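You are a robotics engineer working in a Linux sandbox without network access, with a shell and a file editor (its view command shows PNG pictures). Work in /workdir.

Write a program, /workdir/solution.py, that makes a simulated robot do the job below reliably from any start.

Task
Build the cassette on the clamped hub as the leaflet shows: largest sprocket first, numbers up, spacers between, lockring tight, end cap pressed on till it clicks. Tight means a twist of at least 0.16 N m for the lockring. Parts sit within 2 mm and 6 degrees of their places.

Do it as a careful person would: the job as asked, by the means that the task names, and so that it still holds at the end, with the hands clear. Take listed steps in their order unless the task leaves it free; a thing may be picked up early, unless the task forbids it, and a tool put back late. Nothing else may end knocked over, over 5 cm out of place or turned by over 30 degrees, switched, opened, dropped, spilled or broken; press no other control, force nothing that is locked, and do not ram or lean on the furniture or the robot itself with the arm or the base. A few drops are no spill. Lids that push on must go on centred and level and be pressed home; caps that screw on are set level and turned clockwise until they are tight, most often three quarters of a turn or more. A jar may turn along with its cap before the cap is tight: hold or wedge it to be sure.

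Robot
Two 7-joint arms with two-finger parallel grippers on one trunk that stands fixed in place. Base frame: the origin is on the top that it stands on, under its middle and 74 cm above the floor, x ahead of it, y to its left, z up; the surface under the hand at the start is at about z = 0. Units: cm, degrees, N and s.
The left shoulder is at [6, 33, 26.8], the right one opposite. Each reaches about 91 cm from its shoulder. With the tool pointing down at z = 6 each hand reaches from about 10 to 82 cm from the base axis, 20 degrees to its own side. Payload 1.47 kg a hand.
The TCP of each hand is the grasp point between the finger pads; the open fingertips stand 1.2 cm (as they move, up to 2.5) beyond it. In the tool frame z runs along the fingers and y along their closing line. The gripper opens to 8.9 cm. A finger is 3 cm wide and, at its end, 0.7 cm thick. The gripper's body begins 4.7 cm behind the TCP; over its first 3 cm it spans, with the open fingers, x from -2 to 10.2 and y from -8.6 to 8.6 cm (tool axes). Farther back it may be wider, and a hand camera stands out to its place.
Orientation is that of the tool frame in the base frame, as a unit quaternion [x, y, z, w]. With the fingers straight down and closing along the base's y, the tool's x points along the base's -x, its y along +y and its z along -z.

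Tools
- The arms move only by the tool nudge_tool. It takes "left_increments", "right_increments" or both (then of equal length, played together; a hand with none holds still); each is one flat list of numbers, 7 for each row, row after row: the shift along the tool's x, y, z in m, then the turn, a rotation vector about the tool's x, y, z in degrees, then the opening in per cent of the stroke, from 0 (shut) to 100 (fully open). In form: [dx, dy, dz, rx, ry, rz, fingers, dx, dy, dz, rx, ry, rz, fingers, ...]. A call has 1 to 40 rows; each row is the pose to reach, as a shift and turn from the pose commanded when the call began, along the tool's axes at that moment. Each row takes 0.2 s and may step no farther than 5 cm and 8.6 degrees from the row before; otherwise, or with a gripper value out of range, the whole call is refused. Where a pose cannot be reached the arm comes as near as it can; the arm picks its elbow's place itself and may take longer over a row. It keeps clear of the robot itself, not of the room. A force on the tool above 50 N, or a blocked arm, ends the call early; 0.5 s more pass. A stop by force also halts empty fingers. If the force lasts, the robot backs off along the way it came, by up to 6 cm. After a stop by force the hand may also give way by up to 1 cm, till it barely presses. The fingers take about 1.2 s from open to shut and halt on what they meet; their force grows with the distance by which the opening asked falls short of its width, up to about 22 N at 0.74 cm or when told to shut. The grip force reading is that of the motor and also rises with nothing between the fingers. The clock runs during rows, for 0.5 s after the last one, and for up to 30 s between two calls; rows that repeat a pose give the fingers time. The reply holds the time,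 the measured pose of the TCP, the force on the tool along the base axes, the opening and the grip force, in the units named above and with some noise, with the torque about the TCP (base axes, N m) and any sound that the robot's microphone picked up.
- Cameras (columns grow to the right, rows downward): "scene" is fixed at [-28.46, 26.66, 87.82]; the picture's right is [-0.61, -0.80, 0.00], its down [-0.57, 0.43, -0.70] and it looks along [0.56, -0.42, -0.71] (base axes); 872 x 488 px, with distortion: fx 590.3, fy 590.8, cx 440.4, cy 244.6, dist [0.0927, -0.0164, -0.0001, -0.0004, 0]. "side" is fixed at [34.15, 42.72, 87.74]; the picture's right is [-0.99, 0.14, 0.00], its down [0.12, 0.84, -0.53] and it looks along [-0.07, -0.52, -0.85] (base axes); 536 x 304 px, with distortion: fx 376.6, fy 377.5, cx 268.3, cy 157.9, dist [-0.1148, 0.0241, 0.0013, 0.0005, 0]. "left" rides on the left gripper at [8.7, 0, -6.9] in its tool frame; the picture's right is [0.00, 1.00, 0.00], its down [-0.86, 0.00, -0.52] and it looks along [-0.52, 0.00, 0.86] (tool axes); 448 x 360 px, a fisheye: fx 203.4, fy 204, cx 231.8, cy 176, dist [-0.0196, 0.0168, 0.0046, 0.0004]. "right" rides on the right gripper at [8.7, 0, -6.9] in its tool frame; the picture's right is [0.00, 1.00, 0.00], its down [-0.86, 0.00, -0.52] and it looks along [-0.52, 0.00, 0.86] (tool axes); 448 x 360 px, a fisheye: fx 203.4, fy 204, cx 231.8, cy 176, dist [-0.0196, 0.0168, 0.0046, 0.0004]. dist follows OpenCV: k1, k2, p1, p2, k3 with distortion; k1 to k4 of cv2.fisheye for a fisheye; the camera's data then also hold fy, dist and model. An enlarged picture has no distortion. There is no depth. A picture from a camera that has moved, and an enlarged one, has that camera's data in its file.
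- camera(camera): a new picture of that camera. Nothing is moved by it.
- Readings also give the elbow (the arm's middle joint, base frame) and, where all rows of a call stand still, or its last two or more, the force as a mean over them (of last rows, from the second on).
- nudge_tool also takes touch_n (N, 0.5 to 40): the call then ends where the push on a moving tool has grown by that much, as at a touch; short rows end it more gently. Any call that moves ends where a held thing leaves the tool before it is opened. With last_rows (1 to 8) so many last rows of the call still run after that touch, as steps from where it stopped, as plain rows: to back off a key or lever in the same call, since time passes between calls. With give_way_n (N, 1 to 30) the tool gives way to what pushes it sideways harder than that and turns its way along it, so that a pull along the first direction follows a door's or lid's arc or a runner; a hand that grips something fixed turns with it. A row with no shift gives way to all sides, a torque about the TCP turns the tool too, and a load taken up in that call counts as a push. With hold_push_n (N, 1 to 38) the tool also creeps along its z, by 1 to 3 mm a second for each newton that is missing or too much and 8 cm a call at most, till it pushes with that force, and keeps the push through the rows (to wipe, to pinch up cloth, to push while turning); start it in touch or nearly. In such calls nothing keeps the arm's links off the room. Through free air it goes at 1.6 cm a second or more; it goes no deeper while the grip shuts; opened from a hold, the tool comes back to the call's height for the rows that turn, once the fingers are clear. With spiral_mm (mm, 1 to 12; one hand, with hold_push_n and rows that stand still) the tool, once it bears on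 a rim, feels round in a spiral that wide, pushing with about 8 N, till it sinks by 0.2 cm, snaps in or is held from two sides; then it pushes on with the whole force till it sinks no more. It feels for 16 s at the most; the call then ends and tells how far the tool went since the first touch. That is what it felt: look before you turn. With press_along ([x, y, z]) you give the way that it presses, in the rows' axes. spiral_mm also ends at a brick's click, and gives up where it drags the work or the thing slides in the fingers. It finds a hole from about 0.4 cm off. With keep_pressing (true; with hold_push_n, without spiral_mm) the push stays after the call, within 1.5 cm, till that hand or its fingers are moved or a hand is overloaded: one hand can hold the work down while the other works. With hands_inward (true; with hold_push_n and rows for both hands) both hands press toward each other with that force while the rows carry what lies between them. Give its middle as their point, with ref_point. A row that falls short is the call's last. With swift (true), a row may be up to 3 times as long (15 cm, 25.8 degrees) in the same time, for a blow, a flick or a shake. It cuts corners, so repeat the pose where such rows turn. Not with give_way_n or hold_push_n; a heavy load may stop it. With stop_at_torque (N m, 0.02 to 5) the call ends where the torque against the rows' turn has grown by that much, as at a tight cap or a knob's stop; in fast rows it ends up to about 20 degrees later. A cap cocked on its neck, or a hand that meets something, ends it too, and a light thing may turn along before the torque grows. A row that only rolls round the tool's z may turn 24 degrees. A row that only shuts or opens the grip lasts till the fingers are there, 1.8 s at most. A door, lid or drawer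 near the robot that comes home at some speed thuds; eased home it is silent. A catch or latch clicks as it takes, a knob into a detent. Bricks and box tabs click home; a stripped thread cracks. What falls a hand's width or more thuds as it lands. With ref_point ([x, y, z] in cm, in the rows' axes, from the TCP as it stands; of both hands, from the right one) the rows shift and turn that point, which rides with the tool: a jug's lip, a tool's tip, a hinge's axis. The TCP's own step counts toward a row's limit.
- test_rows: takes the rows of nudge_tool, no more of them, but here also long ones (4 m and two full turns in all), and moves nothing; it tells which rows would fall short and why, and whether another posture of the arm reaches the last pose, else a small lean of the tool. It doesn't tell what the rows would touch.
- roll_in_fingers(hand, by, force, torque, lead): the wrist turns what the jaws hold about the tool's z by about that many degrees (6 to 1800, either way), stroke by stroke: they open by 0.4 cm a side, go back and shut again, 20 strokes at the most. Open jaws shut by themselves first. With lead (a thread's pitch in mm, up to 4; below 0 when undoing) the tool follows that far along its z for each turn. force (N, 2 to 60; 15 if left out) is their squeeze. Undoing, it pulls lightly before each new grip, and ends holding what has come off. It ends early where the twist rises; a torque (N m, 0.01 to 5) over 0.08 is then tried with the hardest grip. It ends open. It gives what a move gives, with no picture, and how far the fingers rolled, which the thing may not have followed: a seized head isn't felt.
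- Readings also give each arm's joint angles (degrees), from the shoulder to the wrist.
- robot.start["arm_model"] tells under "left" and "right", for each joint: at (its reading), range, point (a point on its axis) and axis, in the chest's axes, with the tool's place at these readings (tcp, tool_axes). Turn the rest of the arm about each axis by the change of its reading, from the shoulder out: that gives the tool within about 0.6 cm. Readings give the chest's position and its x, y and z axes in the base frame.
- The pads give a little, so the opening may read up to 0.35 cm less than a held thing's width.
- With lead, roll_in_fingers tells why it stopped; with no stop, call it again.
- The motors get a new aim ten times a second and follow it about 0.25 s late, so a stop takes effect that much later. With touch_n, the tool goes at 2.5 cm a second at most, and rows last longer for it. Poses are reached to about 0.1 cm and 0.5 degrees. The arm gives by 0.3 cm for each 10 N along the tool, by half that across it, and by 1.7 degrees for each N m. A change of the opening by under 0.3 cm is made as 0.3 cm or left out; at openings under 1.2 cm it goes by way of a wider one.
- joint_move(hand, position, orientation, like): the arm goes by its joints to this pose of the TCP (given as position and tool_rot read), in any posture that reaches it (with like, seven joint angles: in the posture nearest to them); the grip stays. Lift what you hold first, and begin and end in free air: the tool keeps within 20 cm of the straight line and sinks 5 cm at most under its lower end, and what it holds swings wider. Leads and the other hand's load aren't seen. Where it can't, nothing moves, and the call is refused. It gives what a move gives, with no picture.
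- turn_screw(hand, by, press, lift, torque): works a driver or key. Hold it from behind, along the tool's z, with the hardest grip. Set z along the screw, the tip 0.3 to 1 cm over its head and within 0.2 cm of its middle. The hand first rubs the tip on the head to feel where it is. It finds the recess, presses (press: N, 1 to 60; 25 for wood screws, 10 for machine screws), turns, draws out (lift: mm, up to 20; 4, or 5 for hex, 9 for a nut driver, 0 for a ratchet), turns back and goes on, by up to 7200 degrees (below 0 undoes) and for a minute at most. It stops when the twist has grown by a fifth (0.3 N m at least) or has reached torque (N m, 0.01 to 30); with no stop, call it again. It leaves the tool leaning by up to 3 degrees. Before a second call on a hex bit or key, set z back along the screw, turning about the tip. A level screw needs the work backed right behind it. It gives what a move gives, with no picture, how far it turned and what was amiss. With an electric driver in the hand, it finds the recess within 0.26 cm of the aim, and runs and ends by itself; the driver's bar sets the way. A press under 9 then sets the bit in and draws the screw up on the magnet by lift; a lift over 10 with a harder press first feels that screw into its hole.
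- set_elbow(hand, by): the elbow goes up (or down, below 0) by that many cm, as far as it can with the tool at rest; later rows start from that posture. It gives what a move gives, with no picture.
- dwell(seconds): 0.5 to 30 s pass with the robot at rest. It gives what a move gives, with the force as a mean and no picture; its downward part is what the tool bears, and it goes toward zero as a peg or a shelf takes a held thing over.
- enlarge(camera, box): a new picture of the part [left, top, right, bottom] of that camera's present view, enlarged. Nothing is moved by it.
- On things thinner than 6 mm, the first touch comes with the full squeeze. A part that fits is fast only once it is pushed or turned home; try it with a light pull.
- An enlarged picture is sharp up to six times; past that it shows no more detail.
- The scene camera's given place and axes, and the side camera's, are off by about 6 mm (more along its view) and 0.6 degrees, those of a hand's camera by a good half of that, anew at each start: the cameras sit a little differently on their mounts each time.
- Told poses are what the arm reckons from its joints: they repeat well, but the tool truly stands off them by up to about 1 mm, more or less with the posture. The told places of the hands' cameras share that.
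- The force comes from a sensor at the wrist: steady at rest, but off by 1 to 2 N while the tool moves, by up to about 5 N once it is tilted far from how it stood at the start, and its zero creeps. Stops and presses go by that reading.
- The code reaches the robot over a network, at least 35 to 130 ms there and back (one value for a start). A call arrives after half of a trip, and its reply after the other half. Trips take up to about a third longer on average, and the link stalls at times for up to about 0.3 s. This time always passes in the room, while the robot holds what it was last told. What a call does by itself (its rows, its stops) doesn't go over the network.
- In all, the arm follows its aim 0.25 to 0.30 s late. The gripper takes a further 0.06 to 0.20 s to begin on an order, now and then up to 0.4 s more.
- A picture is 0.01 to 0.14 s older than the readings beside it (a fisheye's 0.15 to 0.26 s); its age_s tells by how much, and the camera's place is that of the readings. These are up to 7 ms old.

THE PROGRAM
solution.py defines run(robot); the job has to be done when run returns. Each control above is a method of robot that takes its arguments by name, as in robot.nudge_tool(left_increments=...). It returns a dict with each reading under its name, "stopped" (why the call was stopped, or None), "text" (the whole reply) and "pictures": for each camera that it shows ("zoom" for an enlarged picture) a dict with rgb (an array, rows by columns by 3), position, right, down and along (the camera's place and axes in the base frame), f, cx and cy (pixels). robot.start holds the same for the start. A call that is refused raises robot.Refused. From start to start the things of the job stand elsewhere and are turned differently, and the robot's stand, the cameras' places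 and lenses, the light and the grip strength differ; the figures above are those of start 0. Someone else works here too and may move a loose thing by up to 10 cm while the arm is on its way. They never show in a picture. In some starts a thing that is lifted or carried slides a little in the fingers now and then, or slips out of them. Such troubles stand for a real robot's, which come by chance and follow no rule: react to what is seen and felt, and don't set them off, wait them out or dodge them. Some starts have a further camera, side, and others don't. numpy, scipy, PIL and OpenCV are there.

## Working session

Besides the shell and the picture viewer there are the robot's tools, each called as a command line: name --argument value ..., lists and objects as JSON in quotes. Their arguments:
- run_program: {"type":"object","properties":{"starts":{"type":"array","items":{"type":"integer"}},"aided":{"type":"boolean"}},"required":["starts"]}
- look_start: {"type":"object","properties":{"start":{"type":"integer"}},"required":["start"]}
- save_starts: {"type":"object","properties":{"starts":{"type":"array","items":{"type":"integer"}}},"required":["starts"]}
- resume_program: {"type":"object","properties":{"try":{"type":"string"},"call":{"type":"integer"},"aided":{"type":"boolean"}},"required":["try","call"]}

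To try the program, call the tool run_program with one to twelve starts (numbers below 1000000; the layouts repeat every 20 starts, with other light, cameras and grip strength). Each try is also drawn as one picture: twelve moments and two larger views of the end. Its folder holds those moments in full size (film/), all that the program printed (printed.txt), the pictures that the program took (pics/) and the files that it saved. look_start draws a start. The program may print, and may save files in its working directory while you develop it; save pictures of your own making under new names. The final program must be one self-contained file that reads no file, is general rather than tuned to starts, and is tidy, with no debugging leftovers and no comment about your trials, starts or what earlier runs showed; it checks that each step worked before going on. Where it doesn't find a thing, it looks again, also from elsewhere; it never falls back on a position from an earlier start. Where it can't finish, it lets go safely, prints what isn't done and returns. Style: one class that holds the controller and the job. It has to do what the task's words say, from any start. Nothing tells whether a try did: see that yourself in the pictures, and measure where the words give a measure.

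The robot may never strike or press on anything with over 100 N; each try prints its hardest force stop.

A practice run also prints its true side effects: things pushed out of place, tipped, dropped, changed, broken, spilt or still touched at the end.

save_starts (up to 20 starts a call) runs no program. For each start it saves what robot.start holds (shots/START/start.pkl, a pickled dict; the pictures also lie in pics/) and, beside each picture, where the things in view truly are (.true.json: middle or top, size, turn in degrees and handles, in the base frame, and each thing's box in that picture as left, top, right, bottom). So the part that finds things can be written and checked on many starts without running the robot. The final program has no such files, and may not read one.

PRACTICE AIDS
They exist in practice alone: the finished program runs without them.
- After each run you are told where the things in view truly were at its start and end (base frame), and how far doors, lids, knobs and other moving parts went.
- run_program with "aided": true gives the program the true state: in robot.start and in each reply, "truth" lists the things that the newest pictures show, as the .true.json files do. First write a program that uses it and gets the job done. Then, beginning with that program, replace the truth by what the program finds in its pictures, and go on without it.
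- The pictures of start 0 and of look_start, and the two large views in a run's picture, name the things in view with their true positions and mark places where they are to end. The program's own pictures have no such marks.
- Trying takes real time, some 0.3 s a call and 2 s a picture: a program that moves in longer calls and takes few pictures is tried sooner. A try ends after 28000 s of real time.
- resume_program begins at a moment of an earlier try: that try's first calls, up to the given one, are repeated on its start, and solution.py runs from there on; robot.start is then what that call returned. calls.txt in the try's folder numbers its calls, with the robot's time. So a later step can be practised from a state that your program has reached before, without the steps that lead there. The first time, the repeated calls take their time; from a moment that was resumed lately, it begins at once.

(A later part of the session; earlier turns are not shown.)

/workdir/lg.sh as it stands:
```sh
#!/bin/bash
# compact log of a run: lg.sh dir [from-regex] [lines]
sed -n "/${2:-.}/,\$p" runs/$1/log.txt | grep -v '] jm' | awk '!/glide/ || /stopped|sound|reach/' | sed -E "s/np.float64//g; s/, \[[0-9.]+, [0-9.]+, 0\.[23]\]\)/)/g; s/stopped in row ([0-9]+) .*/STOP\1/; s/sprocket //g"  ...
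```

run_program --starts '[276,277,278,279,280,281,282,283,284,285,286,287]' --aided true

```text
start 276: the program ran to its end; ended at 378 s after 250 calls; force stops 0; side effects: pedal bearing small was pushed out of place; picture: runs/049_start276/film.png
truly, at the start (base frame, cm): spoke guard middle [40.2, -38.4, 7.7], turned -85.0 degrees; shiny thirty-two-tooth sprocket middle [45.1, 11.0, 7.3], turned -90.0 degrees; sprocket spacer middle [26.9, -0.9, 2.7], turned -90.0 degrees; shiny twenty-eight-tooth sprocket middle [35.3, -38.7, 6.5], turned -85.0 degrees; sprocket spacer middle [24.8, -25.5, 2.7], turned -83.0 degrees; shiny twenty-five-tooth sprocket middle [35.5, 11.0, 5.9], turned -90.0 degrees; sprocket spacer middle [33.3, -0.9, 2.7], turned -90.0 degrees; shiny twenty-two-tooth sprocket middle [40.2, 11.0, 5.3], turned -90.0 degrees; sprocket spacer middle [31.1, -24.8, 2.7], turned -83.0 degrees; shiny twenty-tooth sprocket middle [25.7, -39.5, 4.9], turned -85.0 degrees; sprocket spacer middle [39.7, -0.9, 2.7], turned -90.0 degrees; shiny eighteen-tooth sprocket middle [30.6, 11.0, 4.5], turned -90.0 degrees; sprocket spacer middle [37.5, -24.0, 2.7], turned -83.0 degrees; shiny sixteen-tooth sprocket middle [30.5, -39.1, 4.1], turned -85.0 degrees; sprocket spacer middle [46.1, -0.8, 2.7], turned -90.0 degrees; shiny fourteen-tooth sprocket middle [25.8, 11.0, 3.7], turned -90.0 degrees
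truly, at the end (base frame, cm): spoke guard middle [32.2, -59.3, 2.6], turned -55.0 degrees; shiny thirty-two-tooth sprocket middle [45.1, 11.0, 7.3], turned -90.0 degrees; sprocket spacer middle [26.9, -0.9, 2.7], turned -90.0 degrees; shiny twenty-eight-tooth sprocket middle [35.3, -44.4, 6.5], turned -101.0 degrees; sprocket spacer middle [24.8, -25.5, 2.7], turned -83.0 degrees; shiny twenty-five-tooth sprocket middle [35.5, 11.0, 5.9], turned -90.0 degrees; sprocket spacer middle [33.3, -0.9, 2.7], turned -90.0 degrees; shiny twenty-two-tooth sprocket middle [40.2, 11.0, 5.3], turned -90.0 degrees; sprocket spacer middle [31.1, -24.8, 2.7], turned -83.0 degrees; shiny twenty-tooth sprocket middle [25.7, -42.9, 4.9], turned -101.0 degrees; sprocket spacer middle [39.7, -0.9, 2.7], turned -90.0 degrees; shiny eighteen-tooth sprocket middle [30.6, 11.0, 4.5], turned -90.0 degrees; sprocket spacer middle [37.5, -24.0, 2.7], turned -83.0 degrees; shiny sixteen-tooth sprocket middle [30.3, -43.5, 4.1], turned -101.0 degrees; sprocket spacer middle [46.1, -0.8, 2.7], turned -90.0 degrees; shiny fourteen-tooth sprocket middle [25.8, 11.0, 3.7], turned -90.0 degrees
spoke guard: the plate is not in its slot
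spoke guard: dropped
spoke guard: neither arm can get to its work
spoke guard: neither arm can get to its work
spoke guard: neither arm can get to its work
spoke guard: neither arm can get to its work
spoke guard: neither arm can get to its work
spoke guard: neither arm can get to its work
spoke guard: neither arm can get to its work
spoke guard: neither arm can get to its work
END spoke guard False {1: 'top', 2: 'carry', 3: 'top', 5: 'carry'}

start 277: the program ran to its end; ended at 842 s after 581 calls; force stops 0; side effects: none; picture: runs/049_start277/film.png
truly, at the start (base frame, cm): spoke guard middle [37.4, -23.7, 7.7], turned -92.0 degrees; shiny thirty-two-tooth sprocket middle [39.0, 24.8, 7.3], turned -92.0 degrees; sprocket spacer middle [18.1, 13.2, 2.7], turned -95.0 degrees; shiny twenty-eight-tooth sprocket middle [32.5, -23.5, 6.5], turned -92.0 degrees; sprocket spacer middle [12.1, -12.8, 2.7], turned -82.0 degrees; shiny twenty-five-tooth sprocket middle [29.3, 25.0, 5.9], turned -92.0 degrees; sprocket spacer middle [24.4, 12.7, 2.7], turned -95.0 degrees; shiny twenty-two-tooth sprocket middle [34.1, 24.9, 5.3], turned -92.0 degrees; sprocket spacer middle [18.5, -11.9, 2.7], turned -82.0 degrees; shiny twenty-tooth sprocket middle [22.9, -23.2, 4.9], turned -92.0 degrees; sprocket spacer middle [30.8, 12.1, 2.7], turned -95.0 degrees; shiny eighteen-tooth sprocket middle [24.5, 25.2, 4.5], turned -92.0 degrees; sprocket spacer middle [24.8, -11.1, 2.7], turned -82.0 degrees; shiny sixteen-tooth sprocket middle [27.6, -23.4, 4.1], turned -92.0 degrees; sprocket spacer middle [37.2, 11.6, 2.7], turned -95.0 degrees; shiny fourteen-tooth sprocket middle [19.6, 25.3, 3.7], turned -92.0 degrees
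truly, at the end (base frame, cm): spoke guard middle [30.8, 1.0, 10.4], turned -107.0 degrees; shiny thirty-two-tooth sprocket middle [30.8, 1.0, 10.9], turned -50.0 degrees; sprocket spacer middle [30.8, 1.0, 11.1], turned -114.0 degrees; shiny twenty-eight-tooth sprocket middle [30.8, 1.0, 11.3], turned -170.0 degrees; sprocket spacer middle [30.8, 1.0, 11.5], turned 38.0 degrees; shiny twenty-five-tooth sprocket middle [29.2, 25.2, 5.9], turned -92.0 degrees; sprocket spacer middle [24.4, 12.7, 2.7], turned -95.0 degrees; shiny twenty-two-tooth sprocket middle [33.7, 25.0, 5.3], turned -92.0 degrees; sprocket spacer middle [25.1, -3.4, 0.6], turned -82.0 degrees; shiny twenty-tooth sprocket middle [27.1, -23.5, 4.9], turned -111.0 degrees; sprocket spacer middle [30.8, 12.1, 2.7], turned -95.0 degrees; shiny eighteen-tooth sprocket middle [24.3, 25.4, 4.5], turned -92.0 degrees; sprocket spacer middle [32.4, -16.8, 0.1], turned 115.0 degrees; shiny sixteen-tooth sprocket middle [31.5, -25.3, 4.1], turned -111.0 degrees; sprocket spacer middle [44.5, 9.1, 0.1], turned -86.0 degrees; shiny fourteen-tooth sprocket middle [19.5, 25.5, 3.7], turned -92.0 degrees
spoke guard: the plate is not in its slot
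spoke guard: dropped
32-tooth sprocket: dropped
spacer 1: dropped
spacer 1: neither arm can get to its work
spacer 1: neither arm can get to its work
spacer 2: dropped
spacer 2: neither arm can get to its work
spacer 2: neither arm can get to its work
END spacer 2 True {1: 'carry', 2: 'carry', 3: 'carry', 5: 'carry'}

start 278: the program ran to its end; ended at 647 s after 462 calls; force stops 0; side effects: none; picture: runs/049_start278/film.png
truly, at the start (base frame, cm): spoke guard middle [44.9, -8.3, 7.7], turned -87.0 degrees; shiny thirty-two-tooth sprocket middle [41.8, 39.5, 7.3], turned -92.0 degrees; sprocket spacer middle [25.7, 28.8, 2.7], turned -90.0 degrees; shiny twenty-eight-tooth sprocket middle [40.1, -8.5, 6.5], turned -87.0 degrees; sprocket spacer middle [24.2, 3.9, 2.7], turned -87.0 degrees; shiny twenty-five-tooth sprocket middle [32.1, 39.9, 5.9], turned -92.0 degrees; sprocket spacer middle [32.1, 28.8, 2.7], turned -90.0 degrees; shiny twenty-two-tooth sprocket middle [36.9, 39.7, 5.3], turned -92.0 degrees; sprocket spacer middle [30.6, 4.2, 2.7], turned -87.0 degrees; shiny twenty-tooth sprocket middle [30.5, -9.0, 4.9], turned -87.0 degrees; sprocket spacer middle [38.5, 28.8, 2.7], turned -90.0 degrees; shiny eighteen-tooth sprocket middle [27.3, 40.1, 4.5], turned -92.0 degrees; sprocket spacer middle [36.9, 4.5, 2.7], turned -87.0 degrees; shiny sixteen-tooth sprocket middle [35.2, -8.8, 4.1], turned -87.0 degrees; sprocket spacer middle [44.9, 28.8, 2.7], turned -90.0 degrees; shiny fourteen-tooth sprocket middle [22.5, 40.3, 3.7], turned -92.0 degrees
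truly, at the end (base frame, cm): spoke guard middle [35.8, 16.0, 10.4], turned 26.0 degrees; shiny thirty-two-tooth sprocket middle [35.8, 16.0, 10.9], turned -130.0 degrees; sprocket spacer middle [35.8, 16.0, 11.5], turned -166.0 degrees; shiny twenty-eight-tooth sprocket middle [35.8, 16.0, 11.3], turned -10.0 degrees; sprocket spacer middle [35.8, 16.0, 11.1], turned -47.0 degrees; shiny twenty-five-tooth sprocket middle [32.1, 40.0, 5.9], turned -92.0 degrees; sprocket spacer middle [31.3, 21.3, 0.7], turned 14.0 degrees; shiny twenty-two-tooth sprocket middle [36.9, 39.7, 5.2], turned -92.0 degrees; sprocket spacer middle [30.5, 4.2, 2.7], turned -88.0 degrees; shiny twenty-tooth sprocket middle [30.5, -9.0, 4.9], turned -87.0 degrees; sprocket spacer middle [43.3, 23.3, 0.1], turned 90.0 degrees; shiny eighteen-tooth sprocket middle [27.3, 40.2, 4.5], turned -92.0 degrees; sprocket spacer middle [36.9, 4.5, 2.7], turned -88.0 degrees; shiny sixteen-tooth sprocket middle [35.2, -8.8, 4.1], turned -87.0 degrees; sprocket spacer middle [45.7, 33.8, 0.1], turned -88.0 degrees; shiny fourteen-tooth sprocket middle [22.4, 40.5, 3.7], turned -92.0 degrees
spoke guard: dropped
32-tooth sprocket: dropped
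32-tooth sprocket: the left hand has lost its part
spacer 1: the pegged spacer is not where it was seen
spacer 1: dropped
spacer 1: the left hand has lost its part
spacer 2: dropped
END spacer 2 True {1: 'top', 2: 'carry', 3: 'carry', 5: 'top'}

start 279: the program ran to its end; ended at 776 s after 564 calls; force stops 0; side effects: none; picture: runs/049_start279/film.png
truly, at the start (base frame, cm): spoke guard middle [40.6, -28.9, 7.7], turned -96.0 degrees; shiny thirty-two-tooth sprocket middle [43.1, 21.0, 7.3], turned -90.0 degrees; sprocket spacer middle [21.3, 6.6, 2.7], turned -87.0 degrees; shiny twenty-eight-tooth sprocket middle [35.7, -28.4, 6.5], turned -96.0 degrees; sprocket spacer middle [21.6, -13.3, 2.7], turned -96.0 degrees; shiny twenty-five-tooth sprocket middle [33.4, 20.9, 5.9], turned -90.0 degrees; sprocket spacer middle [27.6, 6.9, 2.7], turned -87.0 degrees; shiny twenty-two-tooth sprocket middle [38.2, 20.9, 5.3], turned -90.0 degrees; sprocket spacer middle [28.0, -14.0, 2.7], turned -96.0 degrees; shiny twenty-tooth sprocket middle [26.1, -27.5, 4.9], turned -96.0 degrees; sprocket spacer middle [34.0, 7.3, 2.7], turned -87.0 degrees; shiny eighteen-tooth sprocket middle [28.6, 20.9, 4.5], turned -90.0 degrees; sprocket spacer middle [34.4, -14.7, 2.7], turned -96.0 degrees; shiny sixteen-tooth sprocket middle [30.9, -27.9, 4.1], turned -96.0 degrees; sprocket spacer middle [40.4, 7.6, 2.7], turned -87.0 degrees; shiny fourteen-tooth sprocket middle [23.8, 20.8, 3.7], turned -90.0 degrees
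truly, at the end (base frame, cm): spoke guard middle [30.8, -4.0, 10.4], turned -33.0 degrees; shiny thirty-two-tooth sprocket middle [30.8, -4.0, 10.9], turned -171.0 degrees; sprocket spacer middle [30.8, -4.0, 11.1], turned -129.0 degrees; shiny twenty-eight-tooth sprocket middle [30.8, -4.0, 11.3], turned -10.0 degrees; sprocket spacer middle [25.7, -14.4, 2.4], turned -82.0 degrees; shiny twenty-five-tooth sprocket middle [33.0, 21.1, 5.9], turned -90.0 degrees; sprocket spacer middle [27.4, 6.7, 2.7], turned -88.0 degrees; shiny twenty-two-tooth sprocket middle [37.7, 21.1, 5.3], turned -90.0 degrees; sprocket spacer middle [27.8, -14.1, 2.7], turned -96.0 degrees; shiny twenty-tooth sprocket middle [26.1, -27.5, 4.9], turned -96.0 degrees; sprocket spacer middle [33.7, 6.9, 2.7], turned -88.0 degrees; shiny eighteen-tooth sprocket middle [28.2, 20.9, 4.5], turned -90.0 degrees; sprocket spacer middle [30.8, -4.0, 11.5], turned -57.0 degrees; shiny sixteen-tooth sprocket middle [30.9, -27.9, 4.1], turned -96.0 degrees; sprocket spacer middle [45.6, -12.9, 0.1], turned -11.0 degrees; shiny fourteen-tooth sprocket middle [23.4, 20.8, 3.7], turned -90.0 degrees
spoke guard: dropped
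spoke guard: the fingers met something on their way to the part
32-tooth sprocket: dropped
32-tooth sprocket: the left hand has lost its part
spacer 1: dropped
spacer 1: the left hand has lost its part
spacer 1: the fingers closed on something else
spacer 2: the pegged spacer is not where it was seen
spacer 2: the left hand has lost its part
spacer 2: the left hand has lost its part
spacer 2: dropped
END spacer 2 True {1: 'carry', 2: 'top', 3: 'carry', 5: 'carry'}

start 280: the program ran to its end; ended at 711 s after 516 calls; force stops 0; side effects: none; picture: runs/049_start280/film.png
truly, at the start (base frame, cm): spoke guard middle [35.1, -34.0, 7.7], turned -90.0 degrees; shiny thirty-two-tooth sprocket middle [37.6, 15.8, 7.3], turned -90.0 degrees; sprocket spacer middle [12.4, 4.3, 2.7], turned -90.0 degrees; shiny twenty-eight-tooth sprocket middle [30.3, -34.0, 6.5], turned -90.0 degrees; sprocket spacer middle [11.9, -20.6, 2.7], turned -93.0 degrees; shiny twenty-five-tooth sprocket middle [27.9, 15.8, 5.9], turned -90.0 degrees; sprocket spacer middle [18.8, 4.2, 2.7], turned -90.0 degrees; shiny twenty-two-tooth sprocket middle [32.7, 15.8, 5.3], turned -90.0 degrees; sprocket spacer middle [18.3, -20.9, 2.7], turned -93.0 degrees; shiny twenty-tooth sprocket middle [20.6, -34.0, 4.9], turned -90.0 degrees; sprocket spacer middle [25.2, 4.2, 2.7], turned -90.0 degrees; shiny eighteen-tooth sprocket middle [23.1, 15.7, 4.5], turned -90.0 degrees; sprocket spacer middle [24.7, -21.2, 2.7], turned -93.0 degrees; shiny sixteen-tooth sprocket middle [25.4, -34.0, 4.1], turned -90.0 degrees; sprocket spacer middle [31.6, 4.2, 2.7], turned -90.0 degrees; shiny fourteen-tooth sprocket middle [18.2, 15.7, 3.7], turned -90.0 degrees
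truly, at the end (base frame, cm): spoke guard middle [25.8, -9.0, 10.4], turned 71.0 degrees; shiny thirty-two-tooth sprocket middle [25.8, -9.0, 10.9], turned -90.0 degrees; sprocket spacer middle [25.8, -9.0, 11.5], turned -130.0 degrees; shiny twenty-eight-tooth sprocket middle [25.8, -9.0, 11.3], turned -50.0 degrees; sprocket spacer middle [11.9, -20.6, 2.7], turned -93.0 degrees; shiny twenty-five-tooth sprocket middle [27.9, 15.8, 5.9], turned -90.0 degrees; sprocket spacer middle [25.8, -9.0, 11.1], turned -30.0 degrees; shiny twenty-two-tooth sprocket middle [32.7, 15.8, 5.3], turned -90.0 degrees; sprocket spacer middle [18.3, -20.9, 2.7], turned -93.0 degrees; shiny twenty-tooth sprocket middle [20.6, -34.0, 4.9], turned -90.0 degrees; sprocket spacer middle [25.2, 4.2, 2.7], turned -90.0 degrees; shiny eighteen-tooth sprocket middle [23.1, 15.7, 4.5], turned -90.0 degrees; sprocket spacer middle [24.7, -21.2, 2.7], turned -93.0 degrees; shiny sixteen-tooth sprocket middle [25.4, -34.0, 4.1], turned -90.0 degrees; sprocket spacer middle [31.6, 4.2, 2.7], turned -79.0 degrees; shiny fourteen-tooth sprocket middle [18.2, 15.7, 3.7], turned -90.0 degrees
spoke guard: dropped
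spoke guard: the left hand has lost its part
spoke guard: the left hand has lost its part
32-tooth sprocket: dropped
spacer 1: dropped
spacer 1: the spacer does not show in the fingers
spacer 2: dropped
END spacer 2 True {1: 'carry', 2: 'carry', 3: 'top', 5: 'top'}

start 281: the program ran to its end; ended at 598 s after 450 calls; force stops 0; side effects: none; picture: runs/049_start281/film.png
truly, at the start (base frame, cm): spoke guard middle [40.5, -13.3, 7.7], turned -86.0 degrees; shiny thirty-two-tooth sprocket middle [40.0, 34.8, 7.3], turned -88.0 degrees; sprocket spacer middle [20.8, 23.5, 2.7], turned -92.0 degrees; shiny twenty-eight-tooth sprocket middle [35.7, -13.6, 6.5], turned -86.0 degrees; sprocket spacer middle [22.4, -1.2, 2.7], turned -83.0 degrees; shiny twenty-five-tooth sprocket middle [30.4, 34.4, 5.9], turned -88.0 degrees; sprocket spacer middle [27.2, 23.4, 2.7], turned -92.0 degrees; shiny twenty-two-tooth sprocket middle [35.1, 34.6, 5.3], turned -88.0 degrees; sprocket spacer middle [28.8, -0.4, 2.7], turned -83.0 degrees; shiny twenty-tooth sprocket middle [26.1, -14.2, 4.9], turned -86.0 degrees; sprocket spacer middle [33.6, 23.2, 2.7], turned -92.0 degrees; shiny eighteen-tooth sprocket middle [25.5, 34.2, 4.5], turned -88.0 degrees; sprocket spacer middle [35.1, 0.4, 2.7], turned -83.0 degrees; shiny sixteen-tooth sprocket middle [30.8, -13.9, 4.1], turned -86.0 degrees; sprocket spacer middle [40.0, 23.0, 2.7], turned -92.0 degrees; shiny fourteen-tooth sprocket middle [20.7, 33.9, 3.7], turned -88.0 degrees
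truly, at the end (base frame, cm): spoke guard middle [30.8, 11.0, 10.4], turned 117.0 degrees; shiny thirty-two-tooth sprocket middle [30.8, 11.0, 10.9], turned 150.0 degrees; sprocket spacer middle [20.9, 23.5, 2.7], turned -92.0 degrees; shiny twenty-eight-tooth sprocket middle [30.8, 11.0, 11.3], turned -10.0 degrees; sprocket spacer middle [30.8, 11.0, 11.1], turned 7.0 degrees; shiny twenty-five-tooth sprocket middle [30.4, 34.4, 5.9], turned -88.0 degrees; sprocket spacer middle [27.3, 23.3, 2.7], turned -92.0 degrees; shiny twenty-two-tooth sprocket middle [35.1, 34.6, 5.3], turned -88.0 degrees; sprocket spacer middle [28.8, -0.5, 2.7], turned -83.0 degrees; shiny twenty-tooth sprocket middle [25.8, -14.0, 4.9], turned -86.0 degrees; sprocket spacer middle [33.6, 23.1, 2.7], turned -92.0 degrees; shiny eighteen-tooth sprocket middle [25.5, 34.2, 4.5], turned -88.0 degrees; sprocket spacer middle [35.1, 0.3, 2.7], turned -83.0 degrees; shiny sixteen-tooth sprocket middle [30.6, -13.7, 4.1], turned -86.0 degrees; sprocket spacer middle [39.6, 17.7, 0.1], turned -164.0 degrees; shiny fourteen-tooth sprocket middle [20.7, 33.9, 3.7], turned -88.0 degrees
spoke guard: dropped
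32-tooth sprocket: dropped
spacer 1: dropped
spacer 2: dropped
spacer 2: the right hand has lost its part
spacer 2: the spacer is not where it was seen
END spacer 2 True {1: 'top', 2: 'top', 3: 'carry', 5: 'carry'}

start 282: the program ran to its end; ended at 725 s after 520 calls; force stops 0; side effects: none; picture: runs/049_start282/film.png
truly, at the start (base frame, cm): spoke guard middle [35.1, -24.0, 7.7], turned -90.0 degrees; shiny thirty-two-tooth sprocket middle [39.9, 24.8, 7.3], turned -88.0 degrees; sprocket spacer middle [17.4, 13.3, 2.7], turned -89.0 degrees; shiny twenty-eight-tooth sprocket middle [30.3, -24.0, 6.5], turned -90.0 degrees; sprocket spacer middle [15.4, -12.5, 2.7], turned -87.0 degrees; shiny twenty-five-tooth sprocket middle [30.2, 24.4, 5.9], turned -88.0 degrees; sprocket spacer middle [23.8, 13.4, 2.7], turned -89.0 degrees; shiny twenty-two-tooth sprocket middle [35.0, 24.6, 5.3], turned -88.0 degrees; sprocket spacer middle [21.8, -12.2, 2.7], turned -87.0 degrees; shiny twenty-tooth sprocket middle [20.6, -24.0, 4.9], turned -90.0 degrees; sprocket spacer middle [30.2, 13.6, 2.7], turned -89.0 degrees; shiny eighteen-tooth sprocket middle [25.4, 24.2, 4.5], turned -88.0 degrees; sprocket spacer middle [28.2, -11.9, 2.7], turned -87.0 degrees; shiny sixteen-tooth sprocket middle [25.4, -24.0, 4.1], turned -90.0 degrees; sprocket spacer middle [36.6, 13.7, 2.7], turned -89.0 degrees; shiny fourteen-tooth sprocket middle [20.5, 24.0, 3.7], turned -88.0 degrees
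truly, at the end (base frame, cm): spoke guard middle [25.8, 1.0, 10.4], turned 101.0 degrees; shiny thirty-two-tooth sprocket middle [25.8, 1.0, 10.9], turned -170.0 degrees; sprocket spacer middle [25.8, 1.0, 11.5], turned -129.0 degrees; shiny twenty-eight-tooth sprocket middle [25.8, 1.0, 11.3], turned -51.0 degrees; sprocket spacer middle [25.8, 1.0, 11.1], turned -118.0 degrees; shiny twenty-five-tooth sprocket middle [30.2, 24.4, 5.9], turned -88.0 degrees; sprocket spacer middle [23.8, 13.4, 2.7], turned -89.0 degrees; shiny twenty-two-tooth sprocket middle [35.0, 24.6, 5.3], turned -88.0 degrees; sprocket spacer middle [21.5, -12.1, 2.7], turned -88.0 degrees; shiny twenty-tooth sprocket middle [20.6, -24.0, 4.9], turned -90.0 degrees; sprocket spacer middle [30.2, 13.6, 2.7], turned -89.0 degrees; shiny eighteen-tooth sprocket middle [25.4, 24.2, 4.5], turned -88.0 degrees; sprocket spacer middle [28.0, -11.8, 2.7], turned -87.0 degrees; shiny sixteen-tooth sprocket middle [25.4, -24.0, 4.1], turned -90.0 degrees; sprocket spacer middle [36.6, 13.7, 2.7], turned -89.0 degrees; shiny fourteen-tooth sprocket middle [20.5, 24.0, 3.7], turned -88.0 degrees
spoke guard: dropped
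spoke guard: the left hand has lost its part
32-tooth sprocket: dropped
spacer 1: dropped
spacer 2: dropped
END spacer 2 True {1: 'top', 2: 'carry', 3: 'carry', 5: 'top'}

start 283: the program ran to its end; ended at 525 s after 414 calls; force stops 0; side effects: none; picture: runs/049_start283/film.png
truly, at the start (base frame, cm): spoke guard middle [37.7, -28.3, 7.7], turned -87.0 degrees; shiny thirty-two-tooth sprocket middle [35.1, 21.0, 7.3], turned -90.0 degrees; sprocket spacer middle [16.4, 9.1, 2.7], turned -92.0 degrees; shiny twenty-eight-tooth sprocket middle [32.8, -28.5, 6.5], turned -87.0 degrees; sprocket spacer middle [13.6, -16.4, 2.7], turned -86.0 degrees; shiny twenty-five-tooth sprocket middle [25.5, 21.0, 5.9], turned -90.0 degrees; sprocket spacer middle [22.8, 8.9, 2.7], turned -92.0 degrees; shiny twenty-two-tooth sprocket middle [30.2, 21.0, 5.3], turned -90.0 degrees; sprocket spacer middle [20.0, -16.0, 2.7], turned -86.0 degrees; shiny twenty-tooth sprocket middle [23.2, -29.0, 4.9], turned -87.0 degrees; sprocket spacer middle [29.2, 8.7, 2.7], turned -92.0 degrees; shiny eighteen-tooth sprocket middle [20.6, 21.0, 4.5], turned -90.0 degrees; sprocket spacer middle [26.4, -15.6, 2.7], turned -86.0 degrees; shiny sixteen-tooth sprocket middle [28.0, -28.7, 4.1], turned -87.0 degrees; sprocket spacer middle [35.6, 8.6, 2.7], turned -92.0 degrees; shiny fourteen-tooth sprocket middle [15.8, 21.0, 3.7], turned -90.0 degrees
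truly, at the end (base frame, cm): spoke guard middle [25.8, -4.0, 10.4], turned 156.0 degrees; shiny thirty-two-tooth sprocket middle [25.8, -4.0, 10.9], turned -50.0 degrees; sprocket spacer middle [25.8, -4.0, 11.5], turned -113.0 degrees; shiny twenty-eight-tooth sprocket middle [25.8, -4.0, 11.3], turned -130.0 degrees; sprocket spacer middle [13.6, -16.4, 2.7], turned -86.0 degrees; shiny twenty-five-tooth sprocket middle [25.3, 20.8, 5.9], turned -90.0 degrees; sprocket spacer middle [22.6, 8.7, 2.7], turned -91.0 degrees; shiny twenty-two-tooth sprocket middle [30.1, 20.8, 5.3], turned -90.0 degrees; sprocket spacer middle [19.8, -16.0, 2.7], turned -86.0 degrees; shiny twenty-tooth sprocket middle [23.2, -29.1, 4.9], turned -87.0 degrees; sprocket spacer middle [29.0, 8.6, 2.7], turned -92.0 degrees; shiny eighteen-tooth sprocket middle [20.5, 21.2, 4.5], turned -90.0 degrees; sprocket spacer middle [26.3, -15.7, 2.7], turned -79.0 degrees; shiny sixteen-tooth sprocket middle [28.0, -28.9, 4.1], turned -87.0 degrees; sprocket spacer middle [25.8, -4.0, 11.1], turned -126.0 degrees; shiny fourteen-tooth sprocket middle [15.7, 21.2, 3.7], turned -90.0 degrees
spoke guard: dropped
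32-tooth sprocket: dropped
spacer 1: dropped
spacer 2: dropped
spacer 2: the spacer is not where it was seen
END spacer 2 True {1: 'carry', 2: 'carry', 3: 'carry', 5: 'top'}

start 284: the program ran to its end; ended at 943 s after 605 calls; force stops 0; side effects: none; picture: runs/049_start284/film.png
truly, at the start (base frame, cm): spoke guard middle [47.5, -8.3, 7.7], turned -91.0 degrees; shiny thirty-two-tooth sprocket middle [45.1, 41.0, 7.3], turned -90.0 degrees; sprocket spacer middle [25.8, 27.0, 2.7], turned -84.0 degrees; shiny twenty-eight-tooth sprocket middle [42.6, -8.2, 6.5], turned -91.0 degrees; sprocket spacer middle [23.6, 5.1, 2.7], turned -86.0 degrees; shiny twenty-five-tooth sprocket middle [35.5, 41.0, 5.9], turned -90.0 degrees; sprocket spacer middle [32.2, 27.7, 2.7], turned -84.0 degrees; shiny twenty-two-tooth sprocket middle [40.2, 41.0, 5.3], turned -90.0 degrees; sprocket spacer middle [30.0, 5.6, 2.7], turned -86.0 degrees; shiny twenty-tooth sprocket middle [33.0, -8.1, 4.9], turned -91.0 degrees; sprocket spacer middle [38.5, 28.4, 2.7], turned -84.0 degrees; shiny eighteen-tooth sprocket middle [30.6, 41.0, 4.5], turned -90.0 degrees; sprocket spacer middle [36.4, 6.0, 2.7], turned -86.0 degrees; shiny sixteen-tooth sprocket middle [37.7, -8.1, 4.1], turned -91.0 degrees; sprocket spacer middle [44.9, 29.0, 2.7], turned -84.0 degrees; shiny fourteen-tooth sprocket middle [25.8, 41.0, 3.7], turned -90.0 degrees
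truly, at the end (base frame, cm): 
spoke guard: dropped
spoke guard: the plate is not in its slot
32-tooth sprocket: dropped
spacer 1: dropped
spacer 1: the fingers closed on something else
spacer 1: the spacer is not where it was seen
spacer 2: dropped
END spacer 2 True {1: 'carry', 2: 'carry', 3: 'top', 5: 'carry'}

start 285: the program ran to its end; ended at 405 s after 253 calls; force stops 0; side effects: none; picture: runs/049_start285/film.png
truly, at the start (base frame, cm): spoke guard middle [38.1, -33.2, 7.7], turned -95.0 degrees; shiny thirty-two-tooth sprocket middle [42.3, 14.5, 7.3], turned -90.0 degrees; sprocket spacer middle [20.7, 3.8, 2.7], turned -90.0 degrees; shiny twenty-eight-tooth sprocket middle [33.3, -32.8, 6.5], turned -95.0 degrees; sprocket spacer middle [19.5, -20.6, 2.7], turned -90.0 degrees; shiny twenty-five-tooth sprocket middle [32.7, 14.5, 5.9], turned -90.0 degrees; sprocket spacer middle [27.1, 3.8, 2.7], turned -90.0 degrees; shiny twenty-two-tooth sprocket middle [37.5, 14.5, 5.3], turned -90.0 degrees; sprocket spacer middle [25.9, -20.6, 2.7], turned -90.0 degrees; shiny twenty-tooth sprocket middle [23.7, -32.0, 4.9], turned -95.0 degrees; sprocket spacer middle [33.5, 3.8, 2.7], turned -90.0 degrees; shiny eighteen-tooth sprocket middle [27.8, 14.5, 4.5], turned -90.0 degrees; sprocket spacer middle [32.3, -20.7, 2.7], turned -90.0 degrees; shiny sixteen-tooth sprocket middle [28.4, -32.4, 4.1], turned -95.0 degrees; sprocket spacer middle [39.9, 3.8, 2.7], turned -90.0 degrees; shiny fourteen-tooth sprocket middle [23.0, 14.5, 3.7], turned -90.0 degrees
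truly, at the end (base frame, cm): spoke guard middle [41.6, -40.9, 1.7], turned -164.0 degrees; shiny thirty-two-tooth sprocket middle [42.3, 14.5, 7.3], turned -90.0 degrees; sprocket spacer middle [20.7, 3.8, 2.7], turned -90.0 degrees; shiny twenty-eight-tooth sprocket middle [33.9, -39.2, 7.6], turned -108.0 degrees; sprocket spacer middle [19.5, -20.6, 2.7], turned -90.0 degrees; shiny twenty-five-tooth sprocket middle [32.7, 14.5, 5.9], turned -90.0 degrees; sprocket spacer middle [27.1, 3.8, 2.7], turned -90.0 degrees; shiny twenty-two-tooth sprocket middle [37.5, 14.5, 5.3], turned -90.0 degrees; sprocket spacer middle [25.9, -20.6, 2.7], turned -90.0 degrees; shiny twenty-tooth sprocket middle [23.3, -35.0, 4.9], turned -100.0 degrees; sprocket spacer middle [33.5, 3.8, 2.7], turned -90.0 degrees; shiny eighteen-tooth sprocket middle [27.8, 14.5, 4.5], turned -90.0 degrees; sprocket spacer middle [32.3, -20.7, 2.7], turned -90.0 degrees; shiny sixteen-tooth sprocket middle [28.0, -35.9, 4.1], turned -100.0 degrees; sprocket spacer middle [39.9, 3.8, 2.7], turned -90.0 degrees; shiny fourteen-tooth sprocket middle [23.0, 14.5, 3.7], turned -90.0 degrees
spoke guard: the plate is not in its slot
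spoke guard: neither arm can get to its work
spoke guard: neither arm can get to its work
spoke guard: neither arm can get to its work
spoke guard: neither arm can get to its work
spoke guard: neither arm can get to its work
spoke guard: neither arm can get to its work
spoke guard: neither arm can get to its work
spoke guard: neither arm can get to its work
spoke guard: neither arm can get to its work
END spoke guard False {1: 'carry', 2: 'carry', 3: 'top', 5: 'top'}

start 286: the program ran to its end; ended at 607 s after 439 calls; force stops 0; side effects: none; picture: runs/049_start286/film.png
truly, at the start (base frame, cm): spoke guard middle [42.9, -8.4, 7.7], turned -90.0 degrees; shiny thirty-two-tooth sprocket middle [44.2, 39.5, 7.3], turned -93.0 degrees; sprocket spacer middle [24.9, 27.9, 2.7], turned -95.0 degrees; shiny twenty-eight-tooth sprocket middle [38.0, -8.4, 6.5], turned -90.0 degrees; sprocket spacer middle [23.1, 6.4, 2.7], turned -92.0 degrees; shiny twenty-five-tooth sprocket middle [34.5, 40.1, 5.9], turned -93.0 degrees; sprocket spacer middle [31.2, 27.3, 2.7], turned -95.0 degrees; shiny twenty-two-tooth sprocket middle [39.3, 39.8, 5.3], turned -93.0 degrees; sprocket spacer middle [29.5, 6.1, 2.7], turned -92.0 degrees; shiny twenty-tooth sprocket middle [28.4, -8.4, 4.9], turned -90.0 degrees; sprocket spacer middle [37.6, 26.7, 2.7], turned -95.0 degrees; shiny eighteen-tooth sprocket middle [29.7, 40.4, 4.5], turned -93.0 degrees; sprocket spacer middle [35.9, 5.9, 2.7], turned -92.0 degrees; shiny sixteen-tooth sprocket middle [33.1, -8.4, 4.1], turned -90.0 degrees; sprocket spacer middle [44.0, 26.1, 2.7], turned -95.0 degrees; shiny fourteen-tooth sprocket middle [24.9, 40.7, 3.7], turned -93.0 degrees
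truly, at the end (base frame, cm): spoke guard middle [35.8, 16.1, 10.4], turned 113.0 degrees; shiny thirty-two-tooth sprocket middle [35.8, 16.0, 10.9], turned -50.0 degrees; sprocket spacer middle [35.8, 16.0, 11.1], turned -54.0 degrees; shiny twenty-eight-tooth sprocket middle [35.8, 16.0, 11.3], turned -9.0 degrees; sprocket spacer middle [27.2, 1.8, 0.1], turned -37.0 degrees; shiny twenty-five-tooth sprocket middle [34.3, 40.0, 5.9], turned -93.0 degrees; sprocket spacer middle [35.8, 16.0, 11.5], turned -160.0 degrees; shiny twenty-two-tooth sprocket middle [39.0, 40.0, 5.3], turned -94.0 degrees; sprocket spacer middle [28.7, 14.5, 0.1], turned -147.0 degrees; shiny twenty-tooth sprocket middle [28.4, -8.4, 4.9], turned -90.0 degrees; sprocket spacer middle [37.6, 26.7, 2.7], turned -96.0 degrees; shiny eighteen-tooth sprocket middle [29.5, 40.4, 4.5], turned -93.0 degrees; sprocket spacer middle [36.2, 6.3, 2.7], turned -93.0 degrees; shiny sixteen-tooth sprocket middle [33.1, -8.4, 4.1], turned -90.0 degrees; sprocket spacer middle [43.9, 31.0, 0.1], turned -99.0 degrees; shiny fourteen-tooth sprocket middle [24.7, 40.7, 3.7], turned -93.0 degrees
spoke guard: dropped
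32-tooth sprocket: dropped
spacer 1: dropped
spacer 1: the left hand has lost its part
spacer 1: the fingers met something on their way to the part
spacer 2: dropped
END spacer 2 True {1: 'carry', 2: 'carry', 3: 'carry', 5: 'top'}

start 287: the program ran to its end; ended at 695 s after 479 calls; force stops 0; side effects: none; picture: runs/049_start287/film.png
truly, at the start (base frame, cm): spoke guard middle [41.8, -8.0, 7.7], turned -93.0 degrees; shiny thirty-two-tooth sprocket middle [42.8, 39.7, 7.3], turned -91.0 degrees; sprocket spacer middle [25.7, 28.8, 2.7], turned -90.0 degrees; shiny twenty-eight-tooth sprocket middle [37.0, -7.7, 6.5], turned -93.0 degrees; sprocket spacer middle [23.2, 6.0, 2.7], turned -90.0 degrees; shiny twenty-five-tooth sprocket middle [33.1, 39.9, 5.9], turned -91.0 degrees; sprocket spacer middle [32.1, 28.8, 2.7], turned -90.0 degrees; shiny twenty-two-tooth sprocket middle [37.9, 39.8, 5.3], turned -91.0 degrees; sprocket spacer middle [29.6, 6.0, 2.7], turned -90.0 degrees; shiny twenty-tooth sprocket middle [27.3, -7.3, 4.9], turned -93.0 degrees; sprocket spacer middle [38.5, 28.8, 2.7], turned -90.0 degrees; shiny eighteen-tooth sprocket middle [28.3, 40.0, 4.5], turned -91.0 degrees; sprocket spacer middle [36.0, 6.0, 2.7], turned -90.0 degrees; shiny sixteen-tooth sprocket middle [32.1, -7.5, 4.1], turned -93.0 degrees; sprocket spacer middle [44.9, 28.8, 2.7], turned -90.0 degrees; shiny fourteen-tooth sprocket middle [23.4, 40.1, 3.7], turned -91.0 degrees
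truly, at the end (base frame, cm): spoke guard middle [35.8, 16.0, 10.4], turned 73.0 degrees; shiny thirty-two-tooth sprocket middle [35.8, 16.0, 10.9], turned -131.0 degrees; sprocket spacer middle [35.8, 16.0, 11.5], turned -176.0 degrees; shiny twenty-eight-tooth sprocket middle [35.8, 16.0, 11.3], turned -10.0 degrees; sprocket spacer middle [35.8, 16.0, 11.1], turned -129.0 degrees; shiny twenty-five-tooth sprocket middle [33.1, 39.9, 5.9], turned -91.0 degrees; sprocket spacer middle [32.1, 28.8, 2.7], turned -90.0 degrees; shiny twenty-two-tooth sprocket middle [37.9, 39.7, 5.3], turned -91.0 degrees; sprocket spacer middle [30.0, 5.9, 2.7], turned -90.0 degrees; shiny twenty-tooth sprocket middle [27.3, -7.3, 4.9], turned -93.0 degrees; sprocket spacer middle [38.5, 28.8, 2.7], turned -90.0 degrees; shiny eighteen-tooth sprocket middle [28.1, 39.8, 4.5], turned -91.0 degrees; sprocket spacer middle [36.4, 5.8, 2.7], turned -80.0 degrees; shiny sixteen-tooth sprocket middle [32.1, -7.5, 4.1], turned -93.0 degrees; sprocket spacer middle [43.0, 20.8, 0.1], turned -105.0 degrees; shiny fourteen-tooth sprocket middle [23.3, 39.9, 3.7], turned -91.0 degrees
spoke guard: dropped
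32-tooth sprocket: dropped
32-tooth sprocket: the left hand has lost its part
spacer 1: dropped
spacer 1: the left hand has lost its part
spacer 1: the left hand has lost its part
spacer 2: dropped
END spacer 2 True {1: 'carry', 2: 'carry', 3: 'carry', 5: 'top'}
```

```bash
cd /workdir; ./lg.sh 049_start285 'STEP spoke' 26 200; echo; ./lg.sh 049_start276 'DROP' 14 200
```

```text
[58] STEP spoke guard
[58] send {'left': 163, 'right': 60}
[65] hold 0 right (0, -1)
[65] standing 0 [28.01, -35.87, 7.54] [-0.39, -1.44, -0.15] [-0.0, -0.14, 0.47] [-5.21, -51.56, 81.88] 0.18
[65] TROUBLE spoke guard the plate is not in its slot
[65] ODD spoke guard[41.6,-40.9,1.7]t13 twenty-eight-[33.9,-39.2,7.6]t73
[69] STEP spoke guard
[69] send {'left': 0, 'right': 0}
[81] stray 0 [41.56, -40.68, 1.56] 12.88 0.82
[81] send {'left': 0, 'right': 0}
[96] send {'left': 9999, 'right': 9999}
[106] TROUBLE spoke guard neither arm can get to its work
[106] ODD spoke guard[41.6,-40.9,1.7]t13 twenty-eight-[33.9,-39.2,7.6]t73
[106] STEP spoke guard
[106] send {'left': 0, 'right': 0}
[118] stray 0 [41.6, -40.86, 1.49] 13.14 0.75
[118] send {'left': 0, 'right': 0}
[134] send {'left': 9999, 'right': 9999}
[142] TROUBLE spoke guard neither arm can get to its work
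[142] ODD spoke guard[41.6,-40.9,1.7]t13 twenty-eight-[33.9,-39.2,7.6]t73
[142] STEP spoke guard
[142] send {'left': 0, 'right': 0}
[153] stray 0 [41.58, -40.68, 1.63] 13.29 0.83
[153] send {'left': 0, 'right': 0}
[169] send {'left': 9999, 'right': 9999}
[179] TROUBLE spoke guard neither arm can get to its work

[124] DROP top [27.56, -52.55, 15.8]
[128] TROUBLE spoke guard dropped
[128] ODD spoke guard[32.2,-59.3,2.6]t179
[130] STEP spoke guard
[130] send {'left': 9999, 'right': 0}
[138] stray 0 [32.14, -59.22, 2.82] 1.42 0.9
[138] send {'left': 9999, 'right': 0}
[154] send {'left': 9999, 'right': 9999}
[161] TROUBLE spoke guard neither arm can get to its work
[161] ODD spoke guard[32.2,-59.3,2.6]t179
[161] STEP spoke guard
[161] send {'left': 9999, 'right': 0}
[170] stray 0 [32.26, -59.23, 2.67] 3.43 0.88
[170] send {'left': 9999, 'right': 0}
```

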